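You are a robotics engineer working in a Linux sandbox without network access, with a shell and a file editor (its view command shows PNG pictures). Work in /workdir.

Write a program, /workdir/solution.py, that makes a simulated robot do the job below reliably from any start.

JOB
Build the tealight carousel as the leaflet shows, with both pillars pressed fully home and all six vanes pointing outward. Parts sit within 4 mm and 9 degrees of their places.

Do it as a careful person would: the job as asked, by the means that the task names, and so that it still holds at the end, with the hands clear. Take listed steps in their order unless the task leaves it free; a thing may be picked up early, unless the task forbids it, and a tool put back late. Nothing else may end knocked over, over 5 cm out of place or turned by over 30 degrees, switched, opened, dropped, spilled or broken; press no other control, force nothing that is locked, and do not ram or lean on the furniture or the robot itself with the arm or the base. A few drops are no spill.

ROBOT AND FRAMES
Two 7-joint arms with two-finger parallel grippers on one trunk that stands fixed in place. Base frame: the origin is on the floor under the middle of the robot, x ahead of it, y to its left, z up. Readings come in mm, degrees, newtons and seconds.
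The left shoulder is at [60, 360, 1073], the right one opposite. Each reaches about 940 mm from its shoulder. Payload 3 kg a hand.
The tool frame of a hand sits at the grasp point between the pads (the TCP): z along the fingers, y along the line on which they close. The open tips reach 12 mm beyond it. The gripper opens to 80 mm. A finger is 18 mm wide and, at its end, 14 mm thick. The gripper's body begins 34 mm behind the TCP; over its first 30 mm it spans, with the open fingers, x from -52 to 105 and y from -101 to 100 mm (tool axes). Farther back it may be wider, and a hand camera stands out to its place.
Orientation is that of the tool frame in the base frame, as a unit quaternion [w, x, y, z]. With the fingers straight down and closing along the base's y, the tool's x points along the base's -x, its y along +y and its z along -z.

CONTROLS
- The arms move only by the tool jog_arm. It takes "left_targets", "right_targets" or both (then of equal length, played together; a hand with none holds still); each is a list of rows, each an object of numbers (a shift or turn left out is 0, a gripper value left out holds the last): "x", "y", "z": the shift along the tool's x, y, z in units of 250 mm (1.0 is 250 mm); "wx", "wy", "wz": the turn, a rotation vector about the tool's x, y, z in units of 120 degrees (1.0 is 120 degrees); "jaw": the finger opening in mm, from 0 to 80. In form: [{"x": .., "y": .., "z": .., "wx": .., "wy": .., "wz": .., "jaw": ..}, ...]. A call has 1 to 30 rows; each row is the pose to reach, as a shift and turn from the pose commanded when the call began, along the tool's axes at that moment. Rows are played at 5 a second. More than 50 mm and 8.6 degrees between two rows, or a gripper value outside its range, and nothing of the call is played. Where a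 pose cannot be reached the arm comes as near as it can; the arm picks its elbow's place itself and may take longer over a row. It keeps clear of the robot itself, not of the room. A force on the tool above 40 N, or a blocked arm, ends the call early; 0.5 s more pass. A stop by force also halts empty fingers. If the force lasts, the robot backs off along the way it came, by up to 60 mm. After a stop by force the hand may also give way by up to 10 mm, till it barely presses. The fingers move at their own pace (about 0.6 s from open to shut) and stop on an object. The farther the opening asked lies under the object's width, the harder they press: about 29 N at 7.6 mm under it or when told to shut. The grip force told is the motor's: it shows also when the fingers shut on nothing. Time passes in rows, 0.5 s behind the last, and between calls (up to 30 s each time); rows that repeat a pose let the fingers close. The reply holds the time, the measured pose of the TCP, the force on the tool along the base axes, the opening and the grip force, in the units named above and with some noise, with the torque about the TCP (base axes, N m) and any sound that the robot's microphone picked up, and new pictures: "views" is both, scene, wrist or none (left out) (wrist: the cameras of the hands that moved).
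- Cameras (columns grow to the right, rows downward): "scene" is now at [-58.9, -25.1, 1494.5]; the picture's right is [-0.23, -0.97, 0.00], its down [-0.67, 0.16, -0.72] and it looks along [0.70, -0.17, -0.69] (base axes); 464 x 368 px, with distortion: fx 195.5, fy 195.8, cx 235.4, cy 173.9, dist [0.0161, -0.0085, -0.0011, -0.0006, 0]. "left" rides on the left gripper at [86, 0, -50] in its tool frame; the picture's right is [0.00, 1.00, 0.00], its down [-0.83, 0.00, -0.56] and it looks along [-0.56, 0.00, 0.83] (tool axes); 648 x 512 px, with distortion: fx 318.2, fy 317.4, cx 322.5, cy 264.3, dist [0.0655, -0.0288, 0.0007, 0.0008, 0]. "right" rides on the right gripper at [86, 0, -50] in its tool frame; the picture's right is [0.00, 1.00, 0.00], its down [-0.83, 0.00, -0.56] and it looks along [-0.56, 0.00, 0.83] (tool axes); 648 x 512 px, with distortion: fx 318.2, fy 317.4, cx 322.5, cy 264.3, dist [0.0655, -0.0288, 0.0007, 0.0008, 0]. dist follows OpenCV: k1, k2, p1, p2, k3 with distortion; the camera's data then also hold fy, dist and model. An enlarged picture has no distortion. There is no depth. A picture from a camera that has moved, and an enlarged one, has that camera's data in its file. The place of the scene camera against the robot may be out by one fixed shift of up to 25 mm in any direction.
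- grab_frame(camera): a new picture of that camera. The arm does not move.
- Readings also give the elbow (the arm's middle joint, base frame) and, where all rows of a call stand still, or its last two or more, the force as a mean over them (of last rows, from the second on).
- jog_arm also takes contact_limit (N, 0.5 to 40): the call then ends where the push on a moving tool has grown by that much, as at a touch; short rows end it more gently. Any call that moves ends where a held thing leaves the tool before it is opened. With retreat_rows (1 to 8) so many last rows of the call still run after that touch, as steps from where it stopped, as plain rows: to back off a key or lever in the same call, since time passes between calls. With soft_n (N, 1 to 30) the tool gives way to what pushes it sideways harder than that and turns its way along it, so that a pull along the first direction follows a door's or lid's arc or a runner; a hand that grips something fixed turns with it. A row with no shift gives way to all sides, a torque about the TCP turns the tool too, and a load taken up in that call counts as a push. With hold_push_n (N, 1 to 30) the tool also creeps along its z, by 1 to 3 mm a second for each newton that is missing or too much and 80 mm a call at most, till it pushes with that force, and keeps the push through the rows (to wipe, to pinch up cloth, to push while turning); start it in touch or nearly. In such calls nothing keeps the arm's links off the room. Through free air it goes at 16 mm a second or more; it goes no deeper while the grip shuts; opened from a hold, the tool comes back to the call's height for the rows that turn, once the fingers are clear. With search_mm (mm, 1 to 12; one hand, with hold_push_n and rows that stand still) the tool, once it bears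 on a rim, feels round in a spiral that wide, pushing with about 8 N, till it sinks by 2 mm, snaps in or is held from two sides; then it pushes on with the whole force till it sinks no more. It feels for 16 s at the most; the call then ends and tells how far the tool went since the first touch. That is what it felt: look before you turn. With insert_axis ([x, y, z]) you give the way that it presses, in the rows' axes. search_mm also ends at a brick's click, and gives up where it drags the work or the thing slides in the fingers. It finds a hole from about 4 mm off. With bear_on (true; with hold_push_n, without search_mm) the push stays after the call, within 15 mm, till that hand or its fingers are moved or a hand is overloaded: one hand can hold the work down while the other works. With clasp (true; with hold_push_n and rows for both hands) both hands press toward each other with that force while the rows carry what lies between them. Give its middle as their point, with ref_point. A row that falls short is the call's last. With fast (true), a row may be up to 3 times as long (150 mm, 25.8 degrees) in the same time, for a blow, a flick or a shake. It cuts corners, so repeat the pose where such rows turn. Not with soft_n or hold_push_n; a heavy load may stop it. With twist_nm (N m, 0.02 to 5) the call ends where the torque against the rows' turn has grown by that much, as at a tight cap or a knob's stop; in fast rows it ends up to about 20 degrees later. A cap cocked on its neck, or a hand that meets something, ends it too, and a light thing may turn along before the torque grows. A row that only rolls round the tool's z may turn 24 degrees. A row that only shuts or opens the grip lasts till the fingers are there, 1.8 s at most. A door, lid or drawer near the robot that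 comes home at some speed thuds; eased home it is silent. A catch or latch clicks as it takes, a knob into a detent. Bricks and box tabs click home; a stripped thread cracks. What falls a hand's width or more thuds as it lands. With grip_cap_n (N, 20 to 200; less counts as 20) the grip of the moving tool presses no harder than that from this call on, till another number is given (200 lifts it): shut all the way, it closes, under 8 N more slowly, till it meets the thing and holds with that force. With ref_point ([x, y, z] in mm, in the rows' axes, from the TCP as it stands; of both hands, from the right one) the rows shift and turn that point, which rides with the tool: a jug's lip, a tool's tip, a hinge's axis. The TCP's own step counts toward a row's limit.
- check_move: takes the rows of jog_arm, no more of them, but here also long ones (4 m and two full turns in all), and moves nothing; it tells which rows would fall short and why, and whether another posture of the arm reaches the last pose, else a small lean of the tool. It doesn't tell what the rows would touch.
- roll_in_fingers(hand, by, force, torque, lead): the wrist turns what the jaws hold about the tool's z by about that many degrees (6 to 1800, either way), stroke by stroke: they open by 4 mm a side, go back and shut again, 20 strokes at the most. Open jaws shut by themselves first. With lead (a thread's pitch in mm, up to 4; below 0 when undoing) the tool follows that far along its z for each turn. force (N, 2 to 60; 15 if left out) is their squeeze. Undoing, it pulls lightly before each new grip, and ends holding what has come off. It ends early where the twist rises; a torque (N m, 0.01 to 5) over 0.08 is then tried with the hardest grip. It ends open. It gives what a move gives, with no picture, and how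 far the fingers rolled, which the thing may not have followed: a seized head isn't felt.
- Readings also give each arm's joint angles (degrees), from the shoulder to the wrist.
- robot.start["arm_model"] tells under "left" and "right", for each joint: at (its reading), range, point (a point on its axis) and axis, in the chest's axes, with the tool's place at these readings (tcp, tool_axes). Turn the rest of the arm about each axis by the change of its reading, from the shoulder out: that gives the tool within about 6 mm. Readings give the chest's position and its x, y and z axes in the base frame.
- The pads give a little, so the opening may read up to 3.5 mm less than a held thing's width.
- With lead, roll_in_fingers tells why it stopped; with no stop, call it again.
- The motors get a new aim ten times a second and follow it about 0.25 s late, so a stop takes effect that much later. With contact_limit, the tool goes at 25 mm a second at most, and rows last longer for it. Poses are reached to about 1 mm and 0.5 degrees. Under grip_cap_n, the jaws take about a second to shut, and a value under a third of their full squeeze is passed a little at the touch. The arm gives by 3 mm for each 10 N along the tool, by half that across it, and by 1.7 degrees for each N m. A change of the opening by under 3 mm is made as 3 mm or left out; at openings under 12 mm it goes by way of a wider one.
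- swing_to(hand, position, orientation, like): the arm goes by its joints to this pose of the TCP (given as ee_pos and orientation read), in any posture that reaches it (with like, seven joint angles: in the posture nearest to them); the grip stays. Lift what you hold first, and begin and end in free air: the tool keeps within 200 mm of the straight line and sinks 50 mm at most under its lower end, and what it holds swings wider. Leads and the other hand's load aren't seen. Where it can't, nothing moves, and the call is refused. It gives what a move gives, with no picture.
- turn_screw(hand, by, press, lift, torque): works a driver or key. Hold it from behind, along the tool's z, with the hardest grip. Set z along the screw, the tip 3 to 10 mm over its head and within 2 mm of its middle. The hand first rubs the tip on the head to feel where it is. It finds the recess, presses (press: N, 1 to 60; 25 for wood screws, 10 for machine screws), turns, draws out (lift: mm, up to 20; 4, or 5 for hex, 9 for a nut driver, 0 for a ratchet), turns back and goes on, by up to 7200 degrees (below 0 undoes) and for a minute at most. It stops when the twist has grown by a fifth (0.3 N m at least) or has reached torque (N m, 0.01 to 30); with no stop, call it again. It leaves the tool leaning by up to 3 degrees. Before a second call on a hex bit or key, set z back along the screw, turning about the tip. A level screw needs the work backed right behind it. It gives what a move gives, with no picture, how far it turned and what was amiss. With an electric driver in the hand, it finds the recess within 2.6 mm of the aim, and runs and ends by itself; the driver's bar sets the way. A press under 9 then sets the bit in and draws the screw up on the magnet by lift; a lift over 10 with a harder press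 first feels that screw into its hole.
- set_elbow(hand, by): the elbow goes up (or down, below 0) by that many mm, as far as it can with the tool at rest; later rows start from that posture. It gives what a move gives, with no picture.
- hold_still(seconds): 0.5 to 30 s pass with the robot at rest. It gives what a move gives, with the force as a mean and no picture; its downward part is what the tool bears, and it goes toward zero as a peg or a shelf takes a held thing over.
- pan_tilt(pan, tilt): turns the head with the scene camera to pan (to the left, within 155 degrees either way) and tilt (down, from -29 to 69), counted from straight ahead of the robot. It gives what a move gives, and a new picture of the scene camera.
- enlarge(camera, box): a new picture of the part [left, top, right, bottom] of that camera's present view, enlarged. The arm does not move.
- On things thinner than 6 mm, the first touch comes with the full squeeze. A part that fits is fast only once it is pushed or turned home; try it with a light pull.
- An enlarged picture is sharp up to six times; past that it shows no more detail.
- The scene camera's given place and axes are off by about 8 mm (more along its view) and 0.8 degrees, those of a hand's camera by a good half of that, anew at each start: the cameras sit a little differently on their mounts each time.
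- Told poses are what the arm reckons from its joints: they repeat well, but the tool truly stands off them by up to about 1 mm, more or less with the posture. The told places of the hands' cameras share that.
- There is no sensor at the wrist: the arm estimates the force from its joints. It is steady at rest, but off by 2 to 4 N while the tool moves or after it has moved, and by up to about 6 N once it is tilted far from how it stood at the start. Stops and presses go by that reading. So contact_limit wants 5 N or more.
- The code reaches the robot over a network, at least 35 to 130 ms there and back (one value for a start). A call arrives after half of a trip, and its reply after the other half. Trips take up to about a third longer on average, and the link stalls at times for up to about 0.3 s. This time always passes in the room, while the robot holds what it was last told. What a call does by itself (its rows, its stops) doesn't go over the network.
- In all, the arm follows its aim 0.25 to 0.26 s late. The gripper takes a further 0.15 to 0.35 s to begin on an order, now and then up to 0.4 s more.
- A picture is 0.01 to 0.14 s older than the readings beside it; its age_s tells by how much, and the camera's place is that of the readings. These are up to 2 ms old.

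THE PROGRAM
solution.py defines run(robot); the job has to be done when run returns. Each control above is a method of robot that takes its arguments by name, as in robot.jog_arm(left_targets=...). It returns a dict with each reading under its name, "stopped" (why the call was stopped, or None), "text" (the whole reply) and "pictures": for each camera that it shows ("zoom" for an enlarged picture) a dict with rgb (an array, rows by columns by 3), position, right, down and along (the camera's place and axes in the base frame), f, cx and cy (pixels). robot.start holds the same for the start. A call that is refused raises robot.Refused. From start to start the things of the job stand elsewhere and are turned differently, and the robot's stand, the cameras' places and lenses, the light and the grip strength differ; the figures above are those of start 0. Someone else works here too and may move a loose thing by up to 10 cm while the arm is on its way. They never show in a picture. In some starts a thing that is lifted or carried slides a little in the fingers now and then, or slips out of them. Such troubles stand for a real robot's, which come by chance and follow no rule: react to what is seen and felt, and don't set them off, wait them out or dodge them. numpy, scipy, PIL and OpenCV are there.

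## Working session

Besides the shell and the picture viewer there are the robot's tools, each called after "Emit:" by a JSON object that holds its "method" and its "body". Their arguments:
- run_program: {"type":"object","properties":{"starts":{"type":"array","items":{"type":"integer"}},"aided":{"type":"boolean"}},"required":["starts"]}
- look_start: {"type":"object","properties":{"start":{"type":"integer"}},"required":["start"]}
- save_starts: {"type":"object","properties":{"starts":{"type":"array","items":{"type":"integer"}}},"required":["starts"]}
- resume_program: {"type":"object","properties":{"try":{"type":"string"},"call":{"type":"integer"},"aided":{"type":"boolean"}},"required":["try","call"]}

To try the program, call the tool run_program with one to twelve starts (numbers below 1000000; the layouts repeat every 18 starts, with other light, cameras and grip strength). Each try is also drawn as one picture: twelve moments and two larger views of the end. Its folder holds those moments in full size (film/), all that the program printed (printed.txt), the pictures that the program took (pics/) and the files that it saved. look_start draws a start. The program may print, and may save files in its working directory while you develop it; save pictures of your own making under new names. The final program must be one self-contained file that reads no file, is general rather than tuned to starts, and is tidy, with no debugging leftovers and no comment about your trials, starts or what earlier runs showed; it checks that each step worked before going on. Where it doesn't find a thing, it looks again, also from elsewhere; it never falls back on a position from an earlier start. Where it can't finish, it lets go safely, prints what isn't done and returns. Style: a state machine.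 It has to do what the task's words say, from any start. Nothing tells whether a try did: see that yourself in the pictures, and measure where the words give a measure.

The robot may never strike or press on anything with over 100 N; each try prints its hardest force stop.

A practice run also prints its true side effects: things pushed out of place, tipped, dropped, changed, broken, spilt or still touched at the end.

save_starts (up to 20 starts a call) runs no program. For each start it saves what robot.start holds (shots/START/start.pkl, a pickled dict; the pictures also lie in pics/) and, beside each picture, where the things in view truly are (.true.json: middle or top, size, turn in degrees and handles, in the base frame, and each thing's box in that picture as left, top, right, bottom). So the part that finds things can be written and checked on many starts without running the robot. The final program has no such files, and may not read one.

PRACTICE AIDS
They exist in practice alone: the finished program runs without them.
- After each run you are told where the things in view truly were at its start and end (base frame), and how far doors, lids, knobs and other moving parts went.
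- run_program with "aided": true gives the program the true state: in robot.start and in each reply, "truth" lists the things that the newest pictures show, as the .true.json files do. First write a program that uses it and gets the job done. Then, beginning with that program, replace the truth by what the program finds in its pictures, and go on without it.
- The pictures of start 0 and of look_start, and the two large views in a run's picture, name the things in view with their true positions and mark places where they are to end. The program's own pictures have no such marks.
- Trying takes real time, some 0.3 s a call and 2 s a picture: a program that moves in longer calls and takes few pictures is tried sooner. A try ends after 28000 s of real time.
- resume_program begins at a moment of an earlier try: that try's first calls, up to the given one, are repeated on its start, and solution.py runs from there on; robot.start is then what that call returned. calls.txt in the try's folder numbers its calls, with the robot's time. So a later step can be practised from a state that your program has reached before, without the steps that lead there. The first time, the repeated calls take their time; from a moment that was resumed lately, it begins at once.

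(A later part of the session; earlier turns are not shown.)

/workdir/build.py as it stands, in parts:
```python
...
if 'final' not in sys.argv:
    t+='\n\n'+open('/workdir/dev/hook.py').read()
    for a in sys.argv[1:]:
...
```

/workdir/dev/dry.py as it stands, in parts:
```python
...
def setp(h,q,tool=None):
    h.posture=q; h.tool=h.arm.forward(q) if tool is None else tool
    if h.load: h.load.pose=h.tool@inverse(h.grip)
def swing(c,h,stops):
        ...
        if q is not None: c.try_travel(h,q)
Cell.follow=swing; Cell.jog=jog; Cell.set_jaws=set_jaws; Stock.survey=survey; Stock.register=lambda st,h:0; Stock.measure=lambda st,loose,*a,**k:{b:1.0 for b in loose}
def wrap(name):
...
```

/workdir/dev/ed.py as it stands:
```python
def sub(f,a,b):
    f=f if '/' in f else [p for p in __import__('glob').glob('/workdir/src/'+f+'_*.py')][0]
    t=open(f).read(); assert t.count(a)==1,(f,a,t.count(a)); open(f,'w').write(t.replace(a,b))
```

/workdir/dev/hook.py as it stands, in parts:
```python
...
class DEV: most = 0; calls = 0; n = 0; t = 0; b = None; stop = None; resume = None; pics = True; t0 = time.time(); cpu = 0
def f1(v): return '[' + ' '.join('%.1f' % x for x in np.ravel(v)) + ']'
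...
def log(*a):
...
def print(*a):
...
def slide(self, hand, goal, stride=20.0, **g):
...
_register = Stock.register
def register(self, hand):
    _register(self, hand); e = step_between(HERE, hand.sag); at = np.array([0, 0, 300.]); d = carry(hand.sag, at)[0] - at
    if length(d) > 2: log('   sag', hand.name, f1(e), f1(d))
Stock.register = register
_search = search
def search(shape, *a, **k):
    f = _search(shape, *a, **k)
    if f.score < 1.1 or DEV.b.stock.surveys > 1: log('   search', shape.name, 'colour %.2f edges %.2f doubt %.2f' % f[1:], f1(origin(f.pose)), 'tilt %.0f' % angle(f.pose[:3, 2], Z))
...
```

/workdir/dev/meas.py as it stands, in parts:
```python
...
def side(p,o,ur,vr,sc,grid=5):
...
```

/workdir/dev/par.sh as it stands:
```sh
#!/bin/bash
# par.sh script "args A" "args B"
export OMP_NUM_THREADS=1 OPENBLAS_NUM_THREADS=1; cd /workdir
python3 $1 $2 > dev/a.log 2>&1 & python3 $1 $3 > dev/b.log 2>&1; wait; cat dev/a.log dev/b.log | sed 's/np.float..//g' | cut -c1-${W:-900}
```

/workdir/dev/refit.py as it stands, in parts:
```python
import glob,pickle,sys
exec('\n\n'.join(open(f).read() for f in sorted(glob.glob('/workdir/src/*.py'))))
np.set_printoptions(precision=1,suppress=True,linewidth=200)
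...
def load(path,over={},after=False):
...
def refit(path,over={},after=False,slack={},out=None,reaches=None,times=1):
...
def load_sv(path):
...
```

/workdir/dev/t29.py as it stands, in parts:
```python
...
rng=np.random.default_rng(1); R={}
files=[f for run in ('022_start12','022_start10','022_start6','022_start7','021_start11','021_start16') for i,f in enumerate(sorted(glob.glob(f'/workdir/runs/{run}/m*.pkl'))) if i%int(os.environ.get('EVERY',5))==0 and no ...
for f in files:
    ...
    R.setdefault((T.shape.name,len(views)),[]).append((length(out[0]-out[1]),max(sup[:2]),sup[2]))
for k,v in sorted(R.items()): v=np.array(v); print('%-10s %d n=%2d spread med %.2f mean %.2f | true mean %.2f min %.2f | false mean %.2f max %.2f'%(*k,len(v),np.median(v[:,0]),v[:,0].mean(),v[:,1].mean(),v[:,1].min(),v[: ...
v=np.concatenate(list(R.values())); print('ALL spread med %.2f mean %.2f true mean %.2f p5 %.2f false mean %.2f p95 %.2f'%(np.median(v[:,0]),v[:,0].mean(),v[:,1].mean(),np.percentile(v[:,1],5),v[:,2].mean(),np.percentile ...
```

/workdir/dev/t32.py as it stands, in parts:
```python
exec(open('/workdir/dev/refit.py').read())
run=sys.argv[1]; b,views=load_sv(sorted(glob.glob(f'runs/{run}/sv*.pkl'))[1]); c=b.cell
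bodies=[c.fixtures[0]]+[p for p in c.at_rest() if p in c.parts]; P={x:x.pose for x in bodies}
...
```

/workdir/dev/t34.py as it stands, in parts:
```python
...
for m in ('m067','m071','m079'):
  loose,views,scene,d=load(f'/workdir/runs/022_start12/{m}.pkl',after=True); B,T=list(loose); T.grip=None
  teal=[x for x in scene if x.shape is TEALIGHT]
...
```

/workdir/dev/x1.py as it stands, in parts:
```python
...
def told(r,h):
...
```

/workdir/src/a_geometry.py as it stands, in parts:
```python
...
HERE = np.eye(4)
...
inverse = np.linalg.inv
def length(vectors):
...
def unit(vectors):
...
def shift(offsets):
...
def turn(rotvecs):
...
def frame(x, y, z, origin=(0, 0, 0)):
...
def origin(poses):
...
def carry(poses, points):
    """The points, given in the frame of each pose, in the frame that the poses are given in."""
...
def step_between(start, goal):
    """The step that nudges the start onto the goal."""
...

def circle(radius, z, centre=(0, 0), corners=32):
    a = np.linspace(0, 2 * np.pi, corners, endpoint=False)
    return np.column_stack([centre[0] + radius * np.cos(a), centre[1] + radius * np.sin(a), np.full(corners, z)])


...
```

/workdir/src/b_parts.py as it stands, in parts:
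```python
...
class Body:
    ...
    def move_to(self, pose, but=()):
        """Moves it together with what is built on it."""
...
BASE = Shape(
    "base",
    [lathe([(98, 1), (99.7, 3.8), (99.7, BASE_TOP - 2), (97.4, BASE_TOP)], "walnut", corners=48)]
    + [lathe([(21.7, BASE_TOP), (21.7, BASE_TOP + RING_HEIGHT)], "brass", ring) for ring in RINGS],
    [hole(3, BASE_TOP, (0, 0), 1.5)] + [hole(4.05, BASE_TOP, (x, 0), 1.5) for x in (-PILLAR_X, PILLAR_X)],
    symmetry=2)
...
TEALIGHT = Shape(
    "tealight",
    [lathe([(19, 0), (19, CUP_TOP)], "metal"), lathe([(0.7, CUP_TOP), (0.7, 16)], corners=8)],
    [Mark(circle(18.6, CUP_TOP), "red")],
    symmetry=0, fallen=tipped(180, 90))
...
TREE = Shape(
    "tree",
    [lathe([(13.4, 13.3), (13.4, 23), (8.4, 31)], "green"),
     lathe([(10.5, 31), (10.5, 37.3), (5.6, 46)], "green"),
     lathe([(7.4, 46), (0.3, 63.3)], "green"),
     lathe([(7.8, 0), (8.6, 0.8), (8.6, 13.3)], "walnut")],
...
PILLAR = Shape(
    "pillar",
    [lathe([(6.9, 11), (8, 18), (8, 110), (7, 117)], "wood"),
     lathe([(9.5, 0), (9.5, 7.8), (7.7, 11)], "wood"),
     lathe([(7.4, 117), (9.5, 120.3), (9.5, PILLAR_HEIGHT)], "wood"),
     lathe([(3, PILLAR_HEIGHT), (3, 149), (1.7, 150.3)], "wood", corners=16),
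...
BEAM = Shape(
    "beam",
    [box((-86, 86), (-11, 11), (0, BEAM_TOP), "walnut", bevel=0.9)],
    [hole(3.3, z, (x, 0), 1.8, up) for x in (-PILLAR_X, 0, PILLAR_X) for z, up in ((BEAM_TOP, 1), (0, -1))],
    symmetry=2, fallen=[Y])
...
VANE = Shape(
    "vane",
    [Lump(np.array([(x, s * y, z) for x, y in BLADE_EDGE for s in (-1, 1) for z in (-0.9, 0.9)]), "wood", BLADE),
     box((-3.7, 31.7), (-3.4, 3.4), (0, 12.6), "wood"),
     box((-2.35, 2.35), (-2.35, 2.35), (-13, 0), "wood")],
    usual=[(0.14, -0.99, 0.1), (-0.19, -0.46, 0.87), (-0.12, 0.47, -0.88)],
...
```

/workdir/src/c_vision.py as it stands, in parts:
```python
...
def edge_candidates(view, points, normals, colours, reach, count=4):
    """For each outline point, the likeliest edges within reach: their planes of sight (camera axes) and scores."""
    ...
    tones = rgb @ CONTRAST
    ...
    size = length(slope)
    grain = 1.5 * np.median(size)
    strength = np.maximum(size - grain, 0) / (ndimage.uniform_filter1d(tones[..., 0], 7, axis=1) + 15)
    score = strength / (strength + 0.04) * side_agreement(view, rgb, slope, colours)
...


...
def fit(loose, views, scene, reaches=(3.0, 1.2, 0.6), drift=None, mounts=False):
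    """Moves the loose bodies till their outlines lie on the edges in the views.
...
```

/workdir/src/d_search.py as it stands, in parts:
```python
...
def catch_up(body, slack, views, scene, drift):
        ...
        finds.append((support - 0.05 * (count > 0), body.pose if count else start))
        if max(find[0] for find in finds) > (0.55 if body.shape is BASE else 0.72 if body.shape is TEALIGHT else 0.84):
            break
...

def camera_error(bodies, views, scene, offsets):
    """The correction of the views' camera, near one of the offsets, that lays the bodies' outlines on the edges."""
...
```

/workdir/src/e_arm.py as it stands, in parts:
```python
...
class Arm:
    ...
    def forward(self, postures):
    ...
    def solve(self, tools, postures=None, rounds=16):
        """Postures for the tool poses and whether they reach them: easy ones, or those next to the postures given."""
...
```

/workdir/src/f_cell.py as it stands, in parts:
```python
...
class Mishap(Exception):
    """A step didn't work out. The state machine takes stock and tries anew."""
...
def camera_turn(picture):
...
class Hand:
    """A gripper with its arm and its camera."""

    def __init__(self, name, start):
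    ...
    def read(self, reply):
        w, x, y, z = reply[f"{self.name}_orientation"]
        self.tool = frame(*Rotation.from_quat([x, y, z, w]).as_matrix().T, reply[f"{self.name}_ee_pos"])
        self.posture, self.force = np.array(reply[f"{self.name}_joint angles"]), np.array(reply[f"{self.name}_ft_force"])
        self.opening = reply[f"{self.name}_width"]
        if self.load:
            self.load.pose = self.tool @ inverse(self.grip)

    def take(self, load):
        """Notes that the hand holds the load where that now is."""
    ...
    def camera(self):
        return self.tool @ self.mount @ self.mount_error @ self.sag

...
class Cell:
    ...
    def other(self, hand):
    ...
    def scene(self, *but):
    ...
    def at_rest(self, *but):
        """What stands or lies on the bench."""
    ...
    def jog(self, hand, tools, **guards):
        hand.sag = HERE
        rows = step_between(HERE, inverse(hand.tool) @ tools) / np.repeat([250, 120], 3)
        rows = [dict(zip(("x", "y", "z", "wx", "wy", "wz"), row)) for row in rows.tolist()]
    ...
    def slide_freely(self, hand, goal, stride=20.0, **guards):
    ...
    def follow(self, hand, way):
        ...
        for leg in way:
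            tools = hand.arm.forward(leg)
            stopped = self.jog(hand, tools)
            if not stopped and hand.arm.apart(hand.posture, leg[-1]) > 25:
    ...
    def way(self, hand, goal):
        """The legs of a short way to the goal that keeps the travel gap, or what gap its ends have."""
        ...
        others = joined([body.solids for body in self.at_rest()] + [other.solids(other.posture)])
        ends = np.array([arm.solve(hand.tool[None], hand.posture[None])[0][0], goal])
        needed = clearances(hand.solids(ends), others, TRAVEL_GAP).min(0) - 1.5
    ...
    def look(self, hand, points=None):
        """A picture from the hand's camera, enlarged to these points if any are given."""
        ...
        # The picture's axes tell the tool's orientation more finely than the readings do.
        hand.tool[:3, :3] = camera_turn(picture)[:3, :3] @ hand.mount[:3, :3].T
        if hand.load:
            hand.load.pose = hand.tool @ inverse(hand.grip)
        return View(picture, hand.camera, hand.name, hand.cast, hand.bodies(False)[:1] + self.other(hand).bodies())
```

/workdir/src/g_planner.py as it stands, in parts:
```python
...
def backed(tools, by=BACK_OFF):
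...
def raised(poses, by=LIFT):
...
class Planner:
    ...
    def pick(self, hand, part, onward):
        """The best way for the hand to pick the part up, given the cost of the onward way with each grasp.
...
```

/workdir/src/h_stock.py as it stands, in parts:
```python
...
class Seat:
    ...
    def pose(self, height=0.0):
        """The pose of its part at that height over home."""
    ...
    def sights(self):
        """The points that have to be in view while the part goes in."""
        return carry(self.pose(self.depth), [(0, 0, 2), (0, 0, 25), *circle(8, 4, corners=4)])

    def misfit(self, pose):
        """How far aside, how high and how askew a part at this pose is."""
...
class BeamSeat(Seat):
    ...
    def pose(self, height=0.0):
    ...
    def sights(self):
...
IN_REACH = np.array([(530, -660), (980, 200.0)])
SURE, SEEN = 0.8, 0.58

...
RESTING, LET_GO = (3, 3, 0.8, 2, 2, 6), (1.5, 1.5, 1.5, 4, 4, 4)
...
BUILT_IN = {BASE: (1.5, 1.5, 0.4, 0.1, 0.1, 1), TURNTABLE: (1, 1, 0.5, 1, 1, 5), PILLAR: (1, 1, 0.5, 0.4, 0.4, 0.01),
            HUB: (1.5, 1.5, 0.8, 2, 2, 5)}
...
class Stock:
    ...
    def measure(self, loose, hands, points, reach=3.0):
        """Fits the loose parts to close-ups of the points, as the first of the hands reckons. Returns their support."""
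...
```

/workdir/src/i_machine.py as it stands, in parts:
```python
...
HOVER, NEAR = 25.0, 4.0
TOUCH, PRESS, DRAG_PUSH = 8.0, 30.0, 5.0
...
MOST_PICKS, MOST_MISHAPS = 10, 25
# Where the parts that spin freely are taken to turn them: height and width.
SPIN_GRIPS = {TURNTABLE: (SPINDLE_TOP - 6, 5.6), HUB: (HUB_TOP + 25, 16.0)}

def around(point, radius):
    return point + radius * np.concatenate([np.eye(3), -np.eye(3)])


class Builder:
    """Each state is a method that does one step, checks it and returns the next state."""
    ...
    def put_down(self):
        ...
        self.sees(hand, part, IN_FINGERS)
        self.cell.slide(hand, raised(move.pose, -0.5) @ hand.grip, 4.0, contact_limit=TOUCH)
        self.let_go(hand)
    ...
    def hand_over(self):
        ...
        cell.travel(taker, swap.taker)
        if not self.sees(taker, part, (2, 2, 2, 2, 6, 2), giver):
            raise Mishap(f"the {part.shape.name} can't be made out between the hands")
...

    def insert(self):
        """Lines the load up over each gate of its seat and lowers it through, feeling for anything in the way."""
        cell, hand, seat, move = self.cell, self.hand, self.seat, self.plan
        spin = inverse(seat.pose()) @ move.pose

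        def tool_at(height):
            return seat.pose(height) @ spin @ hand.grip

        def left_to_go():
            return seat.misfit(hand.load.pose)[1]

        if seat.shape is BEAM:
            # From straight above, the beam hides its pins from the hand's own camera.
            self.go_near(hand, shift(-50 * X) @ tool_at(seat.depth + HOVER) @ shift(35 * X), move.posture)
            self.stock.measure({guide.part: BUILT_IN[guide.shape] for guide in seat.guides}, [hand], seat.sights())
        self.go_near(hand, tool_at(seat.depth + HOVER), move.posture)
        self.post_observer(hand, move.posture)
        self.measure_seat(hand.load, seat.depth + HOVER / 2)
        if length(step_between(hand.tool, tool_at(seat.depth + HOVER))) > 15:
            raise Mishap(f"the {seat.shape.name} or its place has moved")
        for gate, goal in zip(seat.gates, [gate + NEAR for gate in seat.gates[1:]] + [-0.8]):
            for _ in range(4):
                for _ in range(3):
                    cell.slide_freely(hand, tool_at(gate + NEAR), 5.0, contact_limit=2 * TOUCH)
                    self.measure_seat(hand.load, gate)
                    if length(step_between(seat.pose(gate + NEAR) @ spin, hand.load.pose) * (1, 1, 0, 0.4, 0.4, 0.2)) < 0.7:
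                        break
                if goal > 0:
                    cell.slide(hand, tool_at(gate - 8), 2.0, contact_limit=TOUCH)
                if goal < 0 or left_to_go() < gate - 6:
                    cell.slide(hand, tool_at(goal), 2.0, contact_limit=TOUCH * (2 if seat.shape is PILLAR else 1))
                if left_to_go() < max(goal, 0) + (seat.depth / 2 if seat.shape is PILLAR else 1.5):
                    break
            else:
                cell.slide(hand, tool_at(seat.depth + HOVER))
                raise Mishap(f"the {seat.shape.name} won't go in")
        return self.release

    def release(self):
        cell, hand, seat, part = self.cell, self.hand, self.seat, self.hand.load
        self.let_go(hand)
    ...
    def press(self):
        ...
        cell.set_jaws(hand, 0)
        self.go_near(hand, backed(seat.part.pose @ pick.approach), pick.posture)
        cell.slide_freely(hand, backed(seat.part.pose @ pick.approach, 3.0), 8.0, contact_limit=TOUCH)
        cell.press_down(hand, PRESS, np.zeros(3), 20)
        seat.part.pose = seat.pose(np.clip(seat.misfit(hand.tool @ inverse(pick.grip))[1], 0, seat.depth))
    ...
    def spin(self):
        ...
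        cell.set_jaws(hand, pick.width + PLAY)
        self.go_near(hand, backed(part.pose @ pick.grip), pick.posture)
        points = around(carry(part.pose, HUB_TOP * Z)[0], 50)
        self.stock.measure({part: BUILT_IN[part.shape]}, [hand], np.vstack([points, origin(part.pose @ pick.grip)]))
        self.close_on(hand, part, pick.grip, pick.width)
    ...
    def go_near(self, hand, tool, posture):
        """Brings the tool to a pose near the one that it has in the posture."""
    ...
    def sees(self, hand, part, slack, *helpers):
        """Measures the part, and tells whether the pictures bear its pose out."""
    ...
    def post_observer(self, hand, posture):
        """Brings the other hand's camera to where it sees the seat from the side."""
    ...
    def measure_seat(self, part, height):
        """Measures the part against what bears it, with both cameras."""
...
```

```bash
cd /workdir && python3 - <<'E'
exec(open('/workdir/dev/ed.py').read())
sub('f','''    """A gripper with its arm and its camera."""
''','''    """A gripper with its arm and its camera. The sag is how the tool stands off its told pose in the present posture."""
''')
sub('f','''        self.tool = frame(*Rotation.from_quat([x, y, z, w]).as_matrix().T, reply[f"{self.name}_ee_pos"])
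''','''        self.reckon(frame(*Rotation.from_quat([x, y, z, w]).as_matrix().T, reply[f"{self.name}_ee_pos"]), self.sag)
''')
sub('f','''        self.opening = reply[f"{self.name}_width"]
        if self.load:''','''        self.opening = reply[f"{self.name}_width"]

    def reckon(self, told, sag):
        self.told, self.sag, self.tool = told, sag, sag @ told
        if self.load:''')
sub('f','return self.tool @ self.mount @ self.mount_error @ self.sag','return self.tool @ self.mount @ self.mount_error')
sub('f','''        hand.sag = HERE
        rows =''','''        rows =''')
sub('f','''            tools = hand.arm.forward(leg)
''','''            hand.reckon(hand.told, HERE)
            tools = hand.arm.forward(leg)
''')
sub('f','arm.solve(hand.tool[None], hand.posture[None])','arm.solve(hand.told[None], hand.posture[None])')
sub('f','''        hand.tool[:3, :3] = camera_turn(picture)[:3, :3] @ hand.mount[:3, :3].T
        if hand.load:
            hand.load.pose = hand.tool @ inverse(hand.grip)
''','''        hand.reckon(frame(*hand.mount[:3, :3] @ camera_turn(picture)[:3, :3].T, origin(hand.told)), hand.sag)
''')
sub('h','''    def register(self, hand):
        """Finds, by what has been built, how far the hand's camera is off its told pose in the present posture."""
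        built = [seat.part for seat in self.seats if seat.part and seat.shape not in (TREE, VANE)]
        view = self.cell.look(hand, np.vstack([carry(part.pose, part.shape.corners) for part in built]))
        offsets = np.array(list(itertools.product((-4, 0, 4), (-4, 0, 4), (0,))))
        hand.sag = hand.sag @ camera_error(built, [view], self.cell.scene(), offsets)
''','''    def register(self, hand, *parts):
        """Finds the hand's sag by a look at the parts, or else at what has been built."""
        parts = parts or [seat.part for seat in self.seats if seat.part and seat.shape not in (TREE, VANE)]
        view = self.cell.look(hand, np.vstack([around(part.centre, part.shape.radius + 8) for part in parts]))
        offsets = np.array(list(itertools.product((-6, 0, 6), (-6, 0, 6), (0,))))
        error = camera_error(parts, [view], self.cell.scene(), offsets)
        hand.reckon(hand.told, hand.camera @ error @ inverse(hand.camera) @ hand.sag)
''')
sub('h','''        return carry(self.pose(self.depth), [(0, 0, 2), (0, 0, 25), *circle(8, 4, corners=4)])''',
'''        rim = circle(22, 6, corners=8) if self.shape is TEALIGHT else circle(8, 4, corners=4)
        return carry(self.pose(self.depth), [(0, 0, 2), (0, 0, 25), *rim])''')
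sub('i','''def around(point, radius):
    return point + radius * np.concatenate([np.eye(3), -np.eye(3)])


''','')
sub('a','''def circle(radius''','''def around(point, radius):
    return point + radius * np.concatenate([np.eye(3), -np.eye(3)])


def circle(radius''')
sub('i','''        if not self.sees(taker, part, (2, 2, 2, 2, 6, 2), giver):''','''        self.stock.register(taker, part)
        if not self.sees(taker, part, (2, 2, 2, 2, 6, 2), giver):''')
sub('i','''        self.go_near(hand, backed(seat.part.pose @ pick.approach), pick.posture)
''','''        self.go_near(hand, backed(seat.part.pose @ pick.approach), pick.posture)
        self.stock.register(hand)
''')
sub('i','''        self.go_near(hand, backed(part.pose @ pick.grip), pick.posture)
''','''        self.go_near(hand, backed(part.pose @ pick.grip), pick.posture)
        self.stock.register(hand)
''')
sub('i','raised(move.pose, -0.5)','raised(move.pose, -1.5)')
t=open('src/i_machine.py').read()
a=t.index('    def insert(self)'); b=t.index('    def release(self)')
t=t[:a]+'''    def insert(self):
        """Lines the load up over each gate of its seat and lowers it through, feeling for anything in the way."""
        cell, hand, seat, move = self.cell, self.hand, self.seat, self.plan
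        spin = inverse(seat.pose()) @ move.pose

        def tool_at(height, offset=(0, 0, 0)):
            return shift(offset) @ seat.pose(height) @ spin @ hand.grip

        def line_up(gate, offset):
            for _ in range(3):
                cell.slide_freely(hand, tool_at(gate + NEAR, offset), 5.0, contact_limit=2 * TOUCH)
                self.measure_seat(hand.load, gate)
                error = step_between(tool_at(gate + NEAR, offset) @ inverse(hand.grip), hand.load.pose)
                if length(error * (1, 1, 0, 0.4, 0.4, 0.2)) < 0.7:
                    break

        def passes(gate, goal, offset):
            line_up(gate, offset)
            if goal > 0:
                cell.slide(hand, tool_at(gate - 8, offset), 2.0, contact_limit=TOUCH)
            if goal < 0 or seat.misfit(hand.load.pose)[1] < gate - 6:
                cell.slide(hand, tool_at(goal, offset), 2.0, contact_limit=TOUCH * (2 if seat.shape is PILLAR else 1))
            return seat.misfit(hand.load.pose)[1] < max(goal, 0) + (seat.depth / 2 if seat.shape is PILLAR else 1.5)

        hover = tool_at(seat.depth + HOVER)
        # From straight above, the beam hides its pins from the hand's own camera.
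        self.go_near(hand, shift(-50 * X) @ hover @ shift(35 * X) if seat.shape is BEAM else hover, move.posture)
        self.stock.register(hand)
        if seat.shape is BEAM:
            self.stock.measure({guide.part: BUILT_IN[guide.shape] for guide in seat.guides}, [hand], seat.sights())
            cell.slide_freely(hand, tool_at(seat.depth + HOVER), contact_limit=2 * TOUCH)
        self.post_observer(hand, move.posture)
        self.measure_seat(hand.load, seat.depth + HOVER / 2)
        if length(step_between(hand.tool, tool_at(seat.depth + HOVER))) > 18:
            raise Mishap(f"the {seat.shape.name} or its place has moved")
        sight = unit((origin(seat.pose()) - origin(cell.other(hand).camera)) * (1, 1, 0))
        offsets = np.array(TRIALS) @ (sight, np.cross(Z, sight))
        for gate, goal in zip(seat.gates, [gate + NEAR for gate in seat.gates[1:]] + [-0.8]):
            if not any(passes(gate, goal, offset) for offset in offsets):
                cell.slide(hand, tool_at(seat.depth + HOVER))
                raise Mishap(f"the {seat.shape.name} won't go in")
        return self.release

'''+t[b:]
t=t.replace('''# Where the parts that spin''','''# Where an insertion is tried in turn: along and across the sight of the camera that looks on from the side.
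TRIALS = [(0, 0), (0, 0), (2, 0), (-2, 0), (0, 2), (0, -2), (4, 0), (-4, 0), (0, 4), (0, -4)]
# Where the parts that spin''')
open('src/i_machine.py','w').write(t)
sub('/workdir/dev/hook.py','''def register(self, hand):
    _register(self, hand); e = step_between(HERE, hand.sag); at = np.array([0, 0, 300.]); d = carry(hand.sag, at)[0] - at
    if length(d) > 2: log('   sag', hand.name, f1(e), f1(d))''','''def register(self, hand, *parts):
    _register(self, hand, *parts); s = DEV.b.seat; at = parts[0].centre if parts else origin(s.pose()) if s else origin(hand.tool)
    log('   sag', hand.name, 'tool', f1(step_between(hand.told, hand.tool)), 'there', f1(carry(hand.sag, at)[0] - at))''')
sub('/workdir/dev/dry.py','''    h.posture=q; h.tool=h.arm.forward(q) if tool is None else tool
    if h.load: h.load.pose=h.tool@inverse(h.grip)''','''    h.posture=q; h.reckon(h.arm.forward(q) if tool is None else tool,HERE)''')
sub('/workdir/dev/dry.py','Stock.register=lambda st,h:0','Stock.register=lambda st,h,*p:0')
sub('d','(0.55 if body.shape is BASE else 0.72 if body.shape is TEALIGHT else 0.84)','(0.55 if body.shape is BASE else 0.78)')
sub('h','SURE, SEEN = 0.8, 0.58','SURE, SEEN = 0.8, 0.55')
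E
sed -n '/^def on_edges/,/^def catch_up/p' src/d_search.py; sed -n 1,30p src/d_search.py | grep -n "Find\|score" ; python3 - <<'E'
exec(open('/workdir/dev/refit.py').read())
R=turn([10,20,30.]); M=turn([50,-20,10.]); C=R@M
print(np.abs(frame(*M[:3,:3]@C[:3,:3].T)-R).max())
E
```

```text
def on_edges(shape, pose, views, evidence, known, slack, doubt=0.0, drift=None):
    body = Body(shape, pose)
    if shape in (BASE, TURNTABLE, HUB):
        fit({body: slack}, views, known, (4.0, 2.0), drift)
        body.pose = spun(shape, body.pose, views)
    support = fit({body: slack}, views, known, (4.0, 2.0, 1.0), drift)[0][body]
    return Find(body.pose, rating(shape, body.pose[None], evidence)[0], support, doubt)


def catch_up(body, slack, views, scene, drift):
2.220446049250313e-16
```

```bash
cd /workdir && sed -n '/^class Find/,/^class Evidence\|^def /p' src/d_search.py | head -20; cat > dev/t35.py <<'E'
import os,glob,pickle,sys
src='\n\n'.join(open(f).read() for f in sorted(glob.glob('/workdir/src/*.py')))
for a,b in eval(os.environ.get('SUB','[]')): assert a in src,a; src=src.replace(a,b)
exec(src); exec('\n'.join(open('/workdir/dev/refit.py').read().split('\n')[2:]))
R={}
for run in ('022_start12','022_start10','022_start6','022_start7','021_start11','021_start16'):
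  fs=sorted(glob.glob(f'runs/{run}/sv*.pkl'))
  for f in {fs[1],fs[-1]}:
    b,views=load_sv(f); c=b.cell
    for p in c.at_rest():
        if p not in c.parts: continue
        p0=p.pose; sl=BUILT_IN.get(p.shape,RESTING) if p.seat else RESTING
        s=fit({p:sl},views,c.at_rest(),(4.,2.,1.))[0][p]; p.move_to(shift((-25,25,0))@p0); s2=fit({p:sl},views,c.at_rest(),(4.,2.,1.))[0][p]; p.move_to(p0)
        R.setdefault(p.shape.name,[]).append((s,s2))
for k,v in R.items(): v=np.array(v); print('%-10s n=%d true'%(k,len(v)),np.sort(v[:,0])[:5].round(2)*100,'med %.2f'%np.median(v[:,0]),'false',np.sort(v[:,1])[::-1][:4].round(2)*100,'med %.2f'%np.median(v[:,1]))
E
python3 dev/t35.py > /tmp/a.txt & SUB='[("1.5 * np.median(size)","0")]' python3 dev/t35.py > /tmp/b.txt; wait; cat /tmp/a.txt; echo; cat /tmp/b.txt
```

```text
class Find(namedtuple("Find", "pose colour edges doubt")):
    """A pose, how well the colours and the edges agree with it, and how unlikely it was beforehand."""

    @property
    def score(self):
        return self.colour + self.edges - self.doubt


def on_edges(shape, pose, views, evidence, known, slack, doubt=0.0, drift=None):
base       n=12 true [62. 63. 66. 66. 67.] med 0.68 false [16. 14. 13. 12.] med 0.12
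beam       n=11 true [71. 72. 73. 78. 78.] med 0.79 false [20. 17. 16. 15.] med 0.14
pillar     n=24 true [71. 71. 72. 73. 74.] med 0.86 false [19. 17. 14. 13.] med 0.10
turntable  n=11 true [77. 79. 81. 82. 83.] med 0.83 false [18. 18. 17. 15.] med 0.14
hub        n=11 true [73. 75. 75. 76. 76.] med 0.79 false [22. 22. 17. 17.] med 0.14
tealight   n=46 true [76. 77. 82. 88. 89.] med 0.93 false [28. 25. 24. 23.] med 0.14
finial     n=24 true [83. 85. 85. 89. 90.] med 0.94 false [14. 11. 10.  9.] med 0.07
tree       n=23 true [75. 78. 79. 79. 79.] med 0.87 false [14. 14. 12. 11.] med 0.09
vane       n=72 true [63. 72. 72. 74. 75.] med 0.87 false [27. 24. 23. 23.] med 0.10

base       n=12 true [76. 77. 78. 79. 79.] med 0.81 false [27. 23. 23. 22.] med 0.20
beam       n=11 true [79. 81. 84. 86. 87.] med 0.87 false [39. 31. 30. 27.] med 0.26
pillar     n=24 true [81. 82. 82. 83. 83.] med 0.92 false [34. 29. 29. 25.] med 0.21
turntable  n=11 true [83. 86. 86. 87. 87.] med 0.87 false [29. 26. 25. 25.] med 0.22
hub        n=11 true [77. 78. 78. 79. 81.] med 0.83 false [28. 27. 27. 26.] med 0.21
tealight   n=46 true [83. 83. 84. 89. 90.] med 0.94 false [39. 35. 34. 33.] med 0.26
finial     n=24 true [85. 87. 90. 90. 90.] med 0.95 false [23. 16. 16. 15.] med 0.12
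tree       n=23 true [79. 81. 82. 82. 82.] med 0.88 false [19. 19. 19. 18.] med 0.15
vane       n=72 true [73. 78. 79. 80. 81.] med 0.90 false [33. 30. 29. 29.] med 0.16
```

```bash
cd /workdir && python3 - <<'E'
exec(open('/workdir/dev/ed.py').read())
sub('c','''    grain = 1.5 * np.median(size)
''','''    grain = np.median(size)
''')
sub('h','SURE, SEEN = 0.8, 0.55','SURE, SEEN = 0.8, 0.53')
E
W=600 dev/par.sh dev/dry.py "12" "5"; python3 build.py most=5
```

```text
12 37s legs181 |tu:L2.3 inse4.5 spin |tr:L3.2(777,71,779|33°)pt0 w21 r-1 t0 put_6.5 |tr:R1.5 spin 
  |va:R4.1(880,-377,776|21°)pt3 w6 r9 t0 
  |va:R9.2(785,-477,755|2°)pt83 w12 r5 t3 hand9.1 hand5.1 
  |va:L9.2(575,-250,759|25°)pt82 w1 r-21 t11 hand5.3 <The carousel is built.>
5 51s legs232 
  |te:L6.9(855,134,760|15°)pt2 w38 r-10 t0 put_5.8 
  |te:L4.4(768,145,758|2°)pt2 w38 r0 t0 put_6.5 |tr:R1.5 spin 
  |va:R15.1(894,-468,754|19°)pt82 w12 r5 t-38 SQ 
  |va:R11.8(895,-467,754|18°)pt82 w12 r-2 t-18 hand9.2 hand5.0 
  |va:R9.8(635,-512,754|2°)pt83 w12 r-5 t-4 hand9.4 hand5.1 
  |va:R9.4(653,-308,754|1°)pt82 w12 r-5 t-1 hand9.4 hand5.2 <The carousel is built.>
2513 lines
```

Emit:
{"method": "run_program", "body": {"starts": [12,5,15,7,1,2]}}

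```text
start 12: the program ran to its end; ended at 1314 s after 865 calls; force stops 0; side effects: none; picture: runs/023_start12/film.png
truly, at the start (base frame, mm): carousel base middle [823.0, -162.0, 755.0], turned -90.0 degrees; scented tealight middle [625.0, -18.0, 748.0], turned -69.0 degrees; scented tealight middle [769.0, -23.0, 748.0], turned -171.0 degrees; scented tealight middle [580.0, 137.0, 748.0], turned -23.0 degrees; scented tealight middle [668.0, -125.0, 748.0], turned -79.0 degrees; finial middle [617.0, -525.0, 753.0], turned 46.0 degrees; fir tree middle [609.0, 41.0, 772.0], turned -90.0 degrees; finial middle [729.0, -297.0, 753.0], turned 176.0 degrees; fir tree middle [777.0, 67.0, 772.0], turned -14.0 degrees; turntable middle [930.0, 140.0, 833.0], turned -100.0 degrees; cross beam middle [589.0, -196.0, 745.0], turned -85.0 degrees; rotor hub middle [662.0, 108.0, 760.0], turned 92.0 degrees; vane middle [620.0, -403.0, 764.0], turned -90.0 degrees; vane middle [672.0, -403.0, 764.0], turned -90.0 degrees; vane middle [724.0, -403.0, 764.0], turned -90.0 degrees; vane middle [571.0, -281.0, 750.0], turned 74.0 degrees
truly, at the end (base frame, mm): carousel base middle [823.0, -162.0, 755.0], turned -90.0 degrees; scented tealight middle [884.0, -202.0, 772.0], turned -155.0 degrees; scented tealight middle [762.0, -122.0, 772.0], turned -177.0 degrees; scented tealight middle [762.0, -202.0, 772.0], turned -45.0 degrees; scented tealight middle [884.0, -123.0, 772.0], turned -5.0 degrees; finial middle [825.0, -89.0, 915.0], turned 162.0 degrees; fir tree middle [853.0, -162.0, 802.0], turned 124.0 degrees; finial middle [824.0, -233.0, 915.0], turned -175.0 degrees; fir tree middle [794.0, -162.0, 802.0], turned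 -134.0 degrees; turntable middle [824.0, -162.0, 849.0], turned 89.0 degrees; cross beam middle [824.0, -161.0, 897.0], turned 89.0 degrees; rotor hub middle [824.0, -161.0, 958.0], turned 29.0 degrees; vane middle [880.0, -196.0, 954.0], turned -31.0 degrees; vane middle [767.0, -193.0, 954.0], turned -151.0 degrees; vane middle [823.0, -227.0, 954.0], turned -91.0 degrees; vane middle [881.0, -130.0, 954.0], turned 29.0 degrees
618 While in state 'release': the vane doesn't sit right.
865 The carousel is built.
865 end; real 962 s, cpu 203 s, mishaps 1

start 5: the program ran to its end; ended at 884 s after 731 calls; force stops 1, the hardest at 40 N; side effects: tc light is still touched; picture: runs/023_start5/film.png
truly, at the start (base frame, mm): carousel base middle [817.0, -201.0, 755.0], turned -88.0 degrees; scented tealight middle [741.0, -37.0, 748.0], turned -118.0 degrees; scented tealight middle [855.0, -63.0, 748.0], turned 6.0 degrees; scented tealight middle [857.0, 133.0, 748.0], turned -86.0 degrees; scented tealight middle [768.0, 145.0, 748.0], turned -15.0 degrees; finial middle [643.0, -253.0, 753.0], turned 122.0 degrees; fir tree middle [564.0, 96.0, 772.0], turned -112.0 degrees; finial middle [651.0, -69.0, 753.0], turned 33.0 degrees; fir tree middle [596.0, 13.0, 772.0], turned -79.0 degrees; turntable middle [865.0, 25.0, 848.0], turned -90.0 degrees; cross beam middle [594.0, -135.0, 745.0], turned -101.0 degrees; rotor hub middle [645.0, 136.0, 760.0], turned 130.0 degrees; vane middle [656.0, -495.0, 750.0], turned 50.0 degrees; vane middle [631.0, -296.0, 750.0], turned 166.0 degrees; vane middle [619.0, -201.0, 750.0], turned 179.0 degrees; vane middle [776.0, -403.0, 764.0], turned -90.0 degrees
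truly, at the end (base frame, mm): carousel base middle [815.0, -208.0, 755.0], turned -92.0 degrees; scented tealight middle [741.0, -37.0, 748.0], turned -118.0 degrees; scented tealight middle [874.0, -170.0, 794.0], turned -37.0 degrees; scented tealight middle [755.0, -167.0, 772.0], turned -79.0 degrees; scented tealight middle [768.0, 145.0, 748.0], turned -15.0 degrees; fir tree middle [564.0, 96.0, 772.0], turned -112.0 degrees; fir tree middle [596.0, 13.0, 772.0], turned -79.0 degrees; turntable middle [865.0, 25.0, 848.0], turned -90.0 degrees; cross beam middle [594.0, -135.0, 745.0], turned -101.0 degrees; rotor hub middle [645.0, 136.0, 760.0], turned 130.0 degrees; vane middle [656.0, -495.0, 750.0], turned 50.0 degrees; vane middle [631.0, -296.0, 750.0], turned 166.0 degrees; vane middle [619.0, -201.0, 750.0], turned 179.0 degrees; vane middle [898.0, -494.0, 750.0], turned -79.0 degrees; pillar middle [690.0, 25.0, 830.0], turned -90.0 degrees; pillar middle [750.0, 25.0, 830.0], turned -90.0 degrees
186 While in state 'insert': the tealight won't go in.
303 While in state 'insert': the tealight won't go in.
376 While in state 'insert': the right hand was held up: None.
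503 While in state 'insert': the tealight won't go in.
616 While in state 'insert': the tealight won't go in.
731 While in state 'insert': the tealight won't go in.
731 end; real 697 s, cpu 114 s, mishaps 6

start 15: the program crashed; ended at 747 s after 485 calls; force stops 0; side effects: tc bridge is still touched; picture: runs/023_start15/film.png
truly, at the start (base frame, mm): carousel base middle [808.0, -218.0, 755.0], turned -88.0 degrees; scented tealight middle [619.0, 86.0, 748.0], turned -29.0 degrees; scented tealight middle [779.0, -33.0, 748.0], turned 10.0 degrees; scented tealight middle [867.0, -24.0, 748.0], turned 40.0 degrees; scented tealight middle [654.0, -184.0, 748.0], turned -96.0 degrees; finial middle [771.0, 86.0, 753.0], turned 121.0 degrees; fir tree middle [679.0, -36.0, 772.0], turned 111.0 degrees; finial middle [664.0, -315.0, 753.0], turned 73.0 degrees; fir tree middle [741.0, 139.0, 772.0], turned 12.0 degrees; turntable middle [879.0, 115.0, 845.0], turned -70.0 degrees; cross beam middle [603.0, -166.0, 745.0], turned -88.0 degrees; rotor hub middle [609.0, -3.0, 760.0], turned -160.0 degrees; vane middle [608.0, -482.0, 750.0], turned 67.0 degrees; vane middle [658.0, -440.0, 750.0], turned -105.0 degrees; vane middle [561.0, -156.0, 750.0], turned 63.0 degrees; vane middle [577.0, -266.0, 750.0], turned 59.0 degrees
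truly, at the end (base frame, mm): carousel base middle [808.0, -218.0, 755.0], turned -88.0 degrees; scented tealight middle [749.0, -260.0, 772.0], turned -46.0 degrees; scented tealight middle [867.0, -176.0, 772.0], turned -84.0 degrees; scented tealight middle [745.0, -180.0, 772.0], turned -72.0 degrees; scented tealight middle [869.0, -256.0, 772.0], turned -117.0 degrees; finial middle [771.0, 86.0, 753.0], turned 121.0 degrees; fir tree middle [778.0, -219.0, 802.0], turned 4.0 degrees; finial middle [664.0, -315.0, 753.0], turned 73.0 degrees; fir tree middle [838.0, -217.0, 802.0], turned -164.0 degrees; turntable middle [808.0, -218.0, 849.0], turned 91.0 degrees; cross beam middle [810.0, -217.0, 962.0], turned 92.0 degrees; rotor hub middle [609.0, -3.0, 760.0], turned -160.0 degrees; vane middle [608.0, -482.0, 750.0], turned 67.0 degrees; vane middle [658.0, -440.0, 750.0], turned -105.0 degrees; vane middle [561.0, -156.0, 750.0], turned 63.0 degrees; vane middle [574.0, -264.0, 750.0], turned 68.0 degrees
104 While in state 'grasp': the right fingers stand at 0.0 mm, not on the tealight.
Traceback (most recent call last):
  File "solution.py", line 2511, in run
    b.run(); print('end; real %.0f s, cpu %.0f s, mishaps %d' % (time.time() - DEV.t0, time.process_time(), b.mishaps))
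    ~~~~~^^
  File "solution.py", line 2013, in run
    state = state()
  File "solution.py", line 2489, in g
    r = f(self)
  File "solution.py", line 2197, in insert
    if not any(passes(gate, goal, offset) for offset in offsets):
           ~~~^^^^^^^^^^^^^^^^^^^^^^^^^^^^^^^^^^^^^^^^^^^^^^^^^^
  File "solution.py", line 2197, in <genexpr>
    if not any(passes(gate, goal, offset) for offset in offsets):
               ~~~~~~^^^^^^^^^^^^^^^^^^^^
  File "solution.py", line 2176, in passes
    line_up(gate, offset)
    ~~~~~~~^^^^^^^^^^^^^^
  File "solution.py", line 2170, in line_up
    self.measure_seat(hand.load, gate)
    ~~~~~~~~~~~~~~~~~^^^^^^^^^^^^^^^^^
  File "solution.py", line 2365, in measure_seat
    support = self.stock.measure(loose, [hand, self.cell.other(hand)], points, reach)
  File "solution.py", line 1977, in measure
    catch_up(part, loose[part], views, cell.scene(), drift)
    ~~~~~~~~^^^^^^^^^^^^^^^^^^^^^^^^^^^^^^^^^^^^^^^^^^^^^^^
  File "solution.py", line 815, in catch_up
    support = fit({body: np.multiply(slack, 2)}, views, scene, (4.0, 1.5, 0.8), drift)[0][body]
              ~~~^^^^^^^^^^^^^^^^^^^^^^^^^^^^^^^^^^^^^^^^^^^^^^^^^^^^^^^^^^^^^^^^^^^^^
  File "solution.py", line 2412, in fit
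    out = _fit(loose, views, scene, reaches, drift, mounts)
  File "solution.py", line 644, in fit
    points, normals, owners = outline(body, view, scene)
                              ~~~~~~~^^^^^^^^^^^^^^^^^^^
  File "solution.py", line 561, in outline
    edges, owners = edges[at.astype(int)], owners[at.astype(int)]
                    ~~~~~^^^^^^^^^^^^^^^^
IndexError: index 0 is out of bounds for axis 0 with size 0

start 7: the program ran to its end; ended at 1420 s after 931 calls; force stops 0; side effects: none; picture: runs/023_start7/film.png
truly, at the start (base frame, mm): carousel base middle [814.0, -245.0, 755.0], turned -90.0 degrees; scented tealight middle [761.0, -99.0, 748.0], turned -173.0 degrees; scented tealight middle [645.0, -286.0, 748.0], turned 131.0 degrees; scented tealight middle [818.0, 60.0, 748.0], turned -51.0 degrees; scented tealight middle [669.0, -102.0, 748.0], turned -79.0 degrees; finial middle [637.0, -607.0, 753.0], turned 48.0 degrees; fir tree middle [627.0, 123.0, 772.0], turned -30.0 degrees; finial middle [631.0, -362.0, 753.0], turned 157.0 degrees; fir tree middle [716.0, 50.0, 772.0], turned 122.0 degrees; turntable middle [865.0, -25.0, 848.0], turned -90.0 degrees; cross beam middle [580.0, -223.0, 745.0], turned -87.0 degrees; rotor hub middle [609.0, -12.0, 760.0], turned -111.0 degrees; vane middle [620.0, -453.0, 764.0], turned -90.0 degrees; vane middle [672.0, -453.0, 764.0], turned -90.0 degrees; vane middle [724.0, -453.0, 764.0], turned -90.0 degrees; vane middle [774.0, -522.0, 750.0], turned -109.0 degrees
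truly, at the end (base frame, mm): carousel base middle [814.0, -245.0, 755.0], turned -90.0 degrees; scented tealight middle [752.0, -284.0, 772.0], turned 162.0 degrees; scented tealight middle [753.0, -205.0, 772.0], turned 136.0 degrees; scented tealight middle [875.0, -205.0, 772.0], turned -96.0 degrees; scented tealight middle [875.0, -285.0, 772.0], turned -169.0 degrees; finial middle [815.0, -172.0, 915.0], turned -125.0 degrees; fir tree middle [784.0, -245.0, 802.0], turned -130.0 degrees; finial middle [814.0, -316.0, 915.0], turned 136.0 degrees; fir tree middle [844.0, -244.0, 802.0], turned -49.0 degrees; turntable middle [814.0, -244.0, 849.0], turned 91.0 degrees; cross beam middle [815.0, -244.0, 897.0], turned -90.0 degrees; rotor hub middle [815.0, -244.0, 958.0], turned -146.0 degrees; vane middle [819.0, -309.0, 954.0], turned -86.0 degrees; vane middle [761.0, -281.0, 955.0], turned -146.0 degrees; vane middle [756.0, -216.0, 954.0], turned 154.0 degrees; vane middle [869.0, -208.0, 954.0], turned 34.0 degrees
165 While in state 'approach': the tealight is not where it was.
931 The carousel is built.
931 end; real 1009 s, cpu 202 s, mishaps 1

start 1: the program ran to its end; ended at 1284 s after 862 calls; force stops 0; side effects: none; picture: runs/023_start1/film.png
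truly, at the start (base frame, mm): carousel base middle [816.0, -241.0, 755.0], turned -92.0 degrees; scented tealight middle [605.0, -87.0, 748.0], turned -11.0 degrees; scented tealight middle [594.0, 126.0, 748.0], turned 168.0 degrees; scented tealight middle [895.0, -98.0, 748.0], turned -179.0 degrees; scented tealight middle [656.0, -326.0, 748.0], turned -99.0 degrees; finial middle [676.0, -194.0, 753.0], turned 128.0 degrees; fir tree middle [715.0, -101.0, 772.0], turned -178.0 degrees; finial middle [728.0, -371.0, 753.0], turned -12.0 degrees; fir tree middle [787.0, 105.0, 772.0], turned 104.0 degrees; turntable middle [851.0, 61.0, 833.0], turned 45.0 degrees; cross beam middle [590.0, -228.0, 745.0], turned -96.0 degrees; rotor hub middle [678.0, 43.0, 760.0], turned 94.0 degrees; vane middle [572.0, -453.0, 746.0], turned -104.0 degrees; vane middle [672.0, -453.0, 764.0], turned -90.0 degrees; vane middle [724.0, -453.0, 764.0], turned -90.0 degrees; vane middle [776.0, -453.0, 764.0], turned -90.0 degrees
truly, at the end (base frame, mm): carousel base middle [816.0, -241.0, 755.0], turned -92.0 degrees; scented tealight middle [753.0, -279.0, 772.0], turned -8.0 degrees; scented tealight middle [878.0, -204.0, 772.0], turned 100.0 degrees; scented tealight middle [756.0, -199.0, 772.0], turned -134.0 degrees; scented tealight middle [875.0, -284.0, 772.0], turned -170.0 degrees; finial middle [813.0, -313.0, 915.0], turned 171.0 degrees; fir tree middle [846.0, -243.0, 802.0], turned -178.0 degrees; finial middle [819.0, -169.0, 915.0], turned -12.0 degrees; fir tree middle [786.0, -240.0, 802.0], turned 156.0 degrees; turntable middle [816.0, -241.0, 849.0], turned -92.0 degrees; cross beam middle [816.0, -241.0, 897.0], turned -92.0 degrees; rotor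 hub middle [816.0, -241.0, 958.0], turned 89.0 degrees; vane middle [759.0, -273.0, 954.0], turned -151.0 degrees; vane middle [815.0, -307.0, 954.0], turned -91.0 degrees; vane middle [872.0, -275.0, 954.0], turned -31.0 degrees; vane middle [873.0, -210.0, 954.0], turned 29.0 degrees
550 While in state 'approach': the hub is not where it was.
862 The carousel is built.
862 end; real 971 s, cpu 210 s, mishaps 1

start 2: the program ran to its end; ended at 1405 s after 893 calls; force stops 0; side effects: none; picture: runs/023_start2/film.png
truly, at the start (base frame, mm): carousel base middle [818.0, -261.0, 755.0], turned 83.0 degrees; scented tealight middle [648.0, -100.0, 748.0], turned 48.0 degrees; scented tealight middle [705.0, 44.0, 748.0], turned -167.0 degrees; scented tealight middle [637.0, 114.0, 748.0], turned -112.0 degrees; scented tealight middle [573.0, -88.0, 748.0], turned 51.0 degrees; finial middle [658.0, -348.0, 753.0], turned 1.0 degrees; fir tree middle [775.0, -93.0, 772.0], turned -16.0 degrees; finial middle [563.0, -227.0, 753.0], turned -26.0 degrees; fir tree middle [841.0, 38.0, 772.0], turned -147.0 degrees; turntable middle [863.0, -131.0, 833.0], turned -169.0 degrees; cross beam middle [616.0, -236.0, 745.0], turned -99.0 degrees; rotor hub middle [621.0, 7.0, 760.0], turned -87.0 degrees; vane middle [581.0, -344.0, 750.0], turned 62.0 degrees; vane middle [672.0, -453.0, 764.0], turned -90.0 degrees; vane middle [724.0, -453.0, 764.0], turned -90.0 degrees; vane middle [776.0, -453.0, 764.0], turned -90.0 degrees
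truly, at the end (base frame, mm): carousel base middle [818.0, -261.0, 755.0], turned 83.0 degrees; scented tealight middle [874.0, -309.0, 772.0], turned -42.0 degrees; scented tealight middle [763.0, -214.0, 772.0], turned -57.0 degrees; scented tealight middle [753.0, -293.0, 772.0], turned -152.0 degrees; scented tealight middle [884.0, -229.0, 772.0], turned -101.0 degrees; finial middle [809.0, -332.0, 915.0], turned 54.0 degrees; fir tree middle [848.0, -264.0, 802.0], turned 35.0 degrees; finial middle [827.0, -189.0, 915.0], turned -36.0 degrees; fir tree middle [789.0, -259.0, 802.0], turned -42.0 degrees; turntable middle [818.0, -261.0, 849.0], turned 85.0 degrees; cross beam middle [819.0, -261.0, 897.0], turned -97.0 degrees; rotor hub middle [819.0, -261.0, 958.0], turned -95.0 degrees; vane middle [872.0, -299.0, 954.0], turned -35.0 degrees; vane middle [759.0, -289.0, 954.0], turned -155.0 degrees; vane middle [813.0, -326.0, 954.0], turned -95.0 degrees; vane middle [765.0, -223.0, 954.0], turned 145.0 degrees
893 The carousel is built.
893 end; real 1000 s, cpu 200 s, mishaps 0
```

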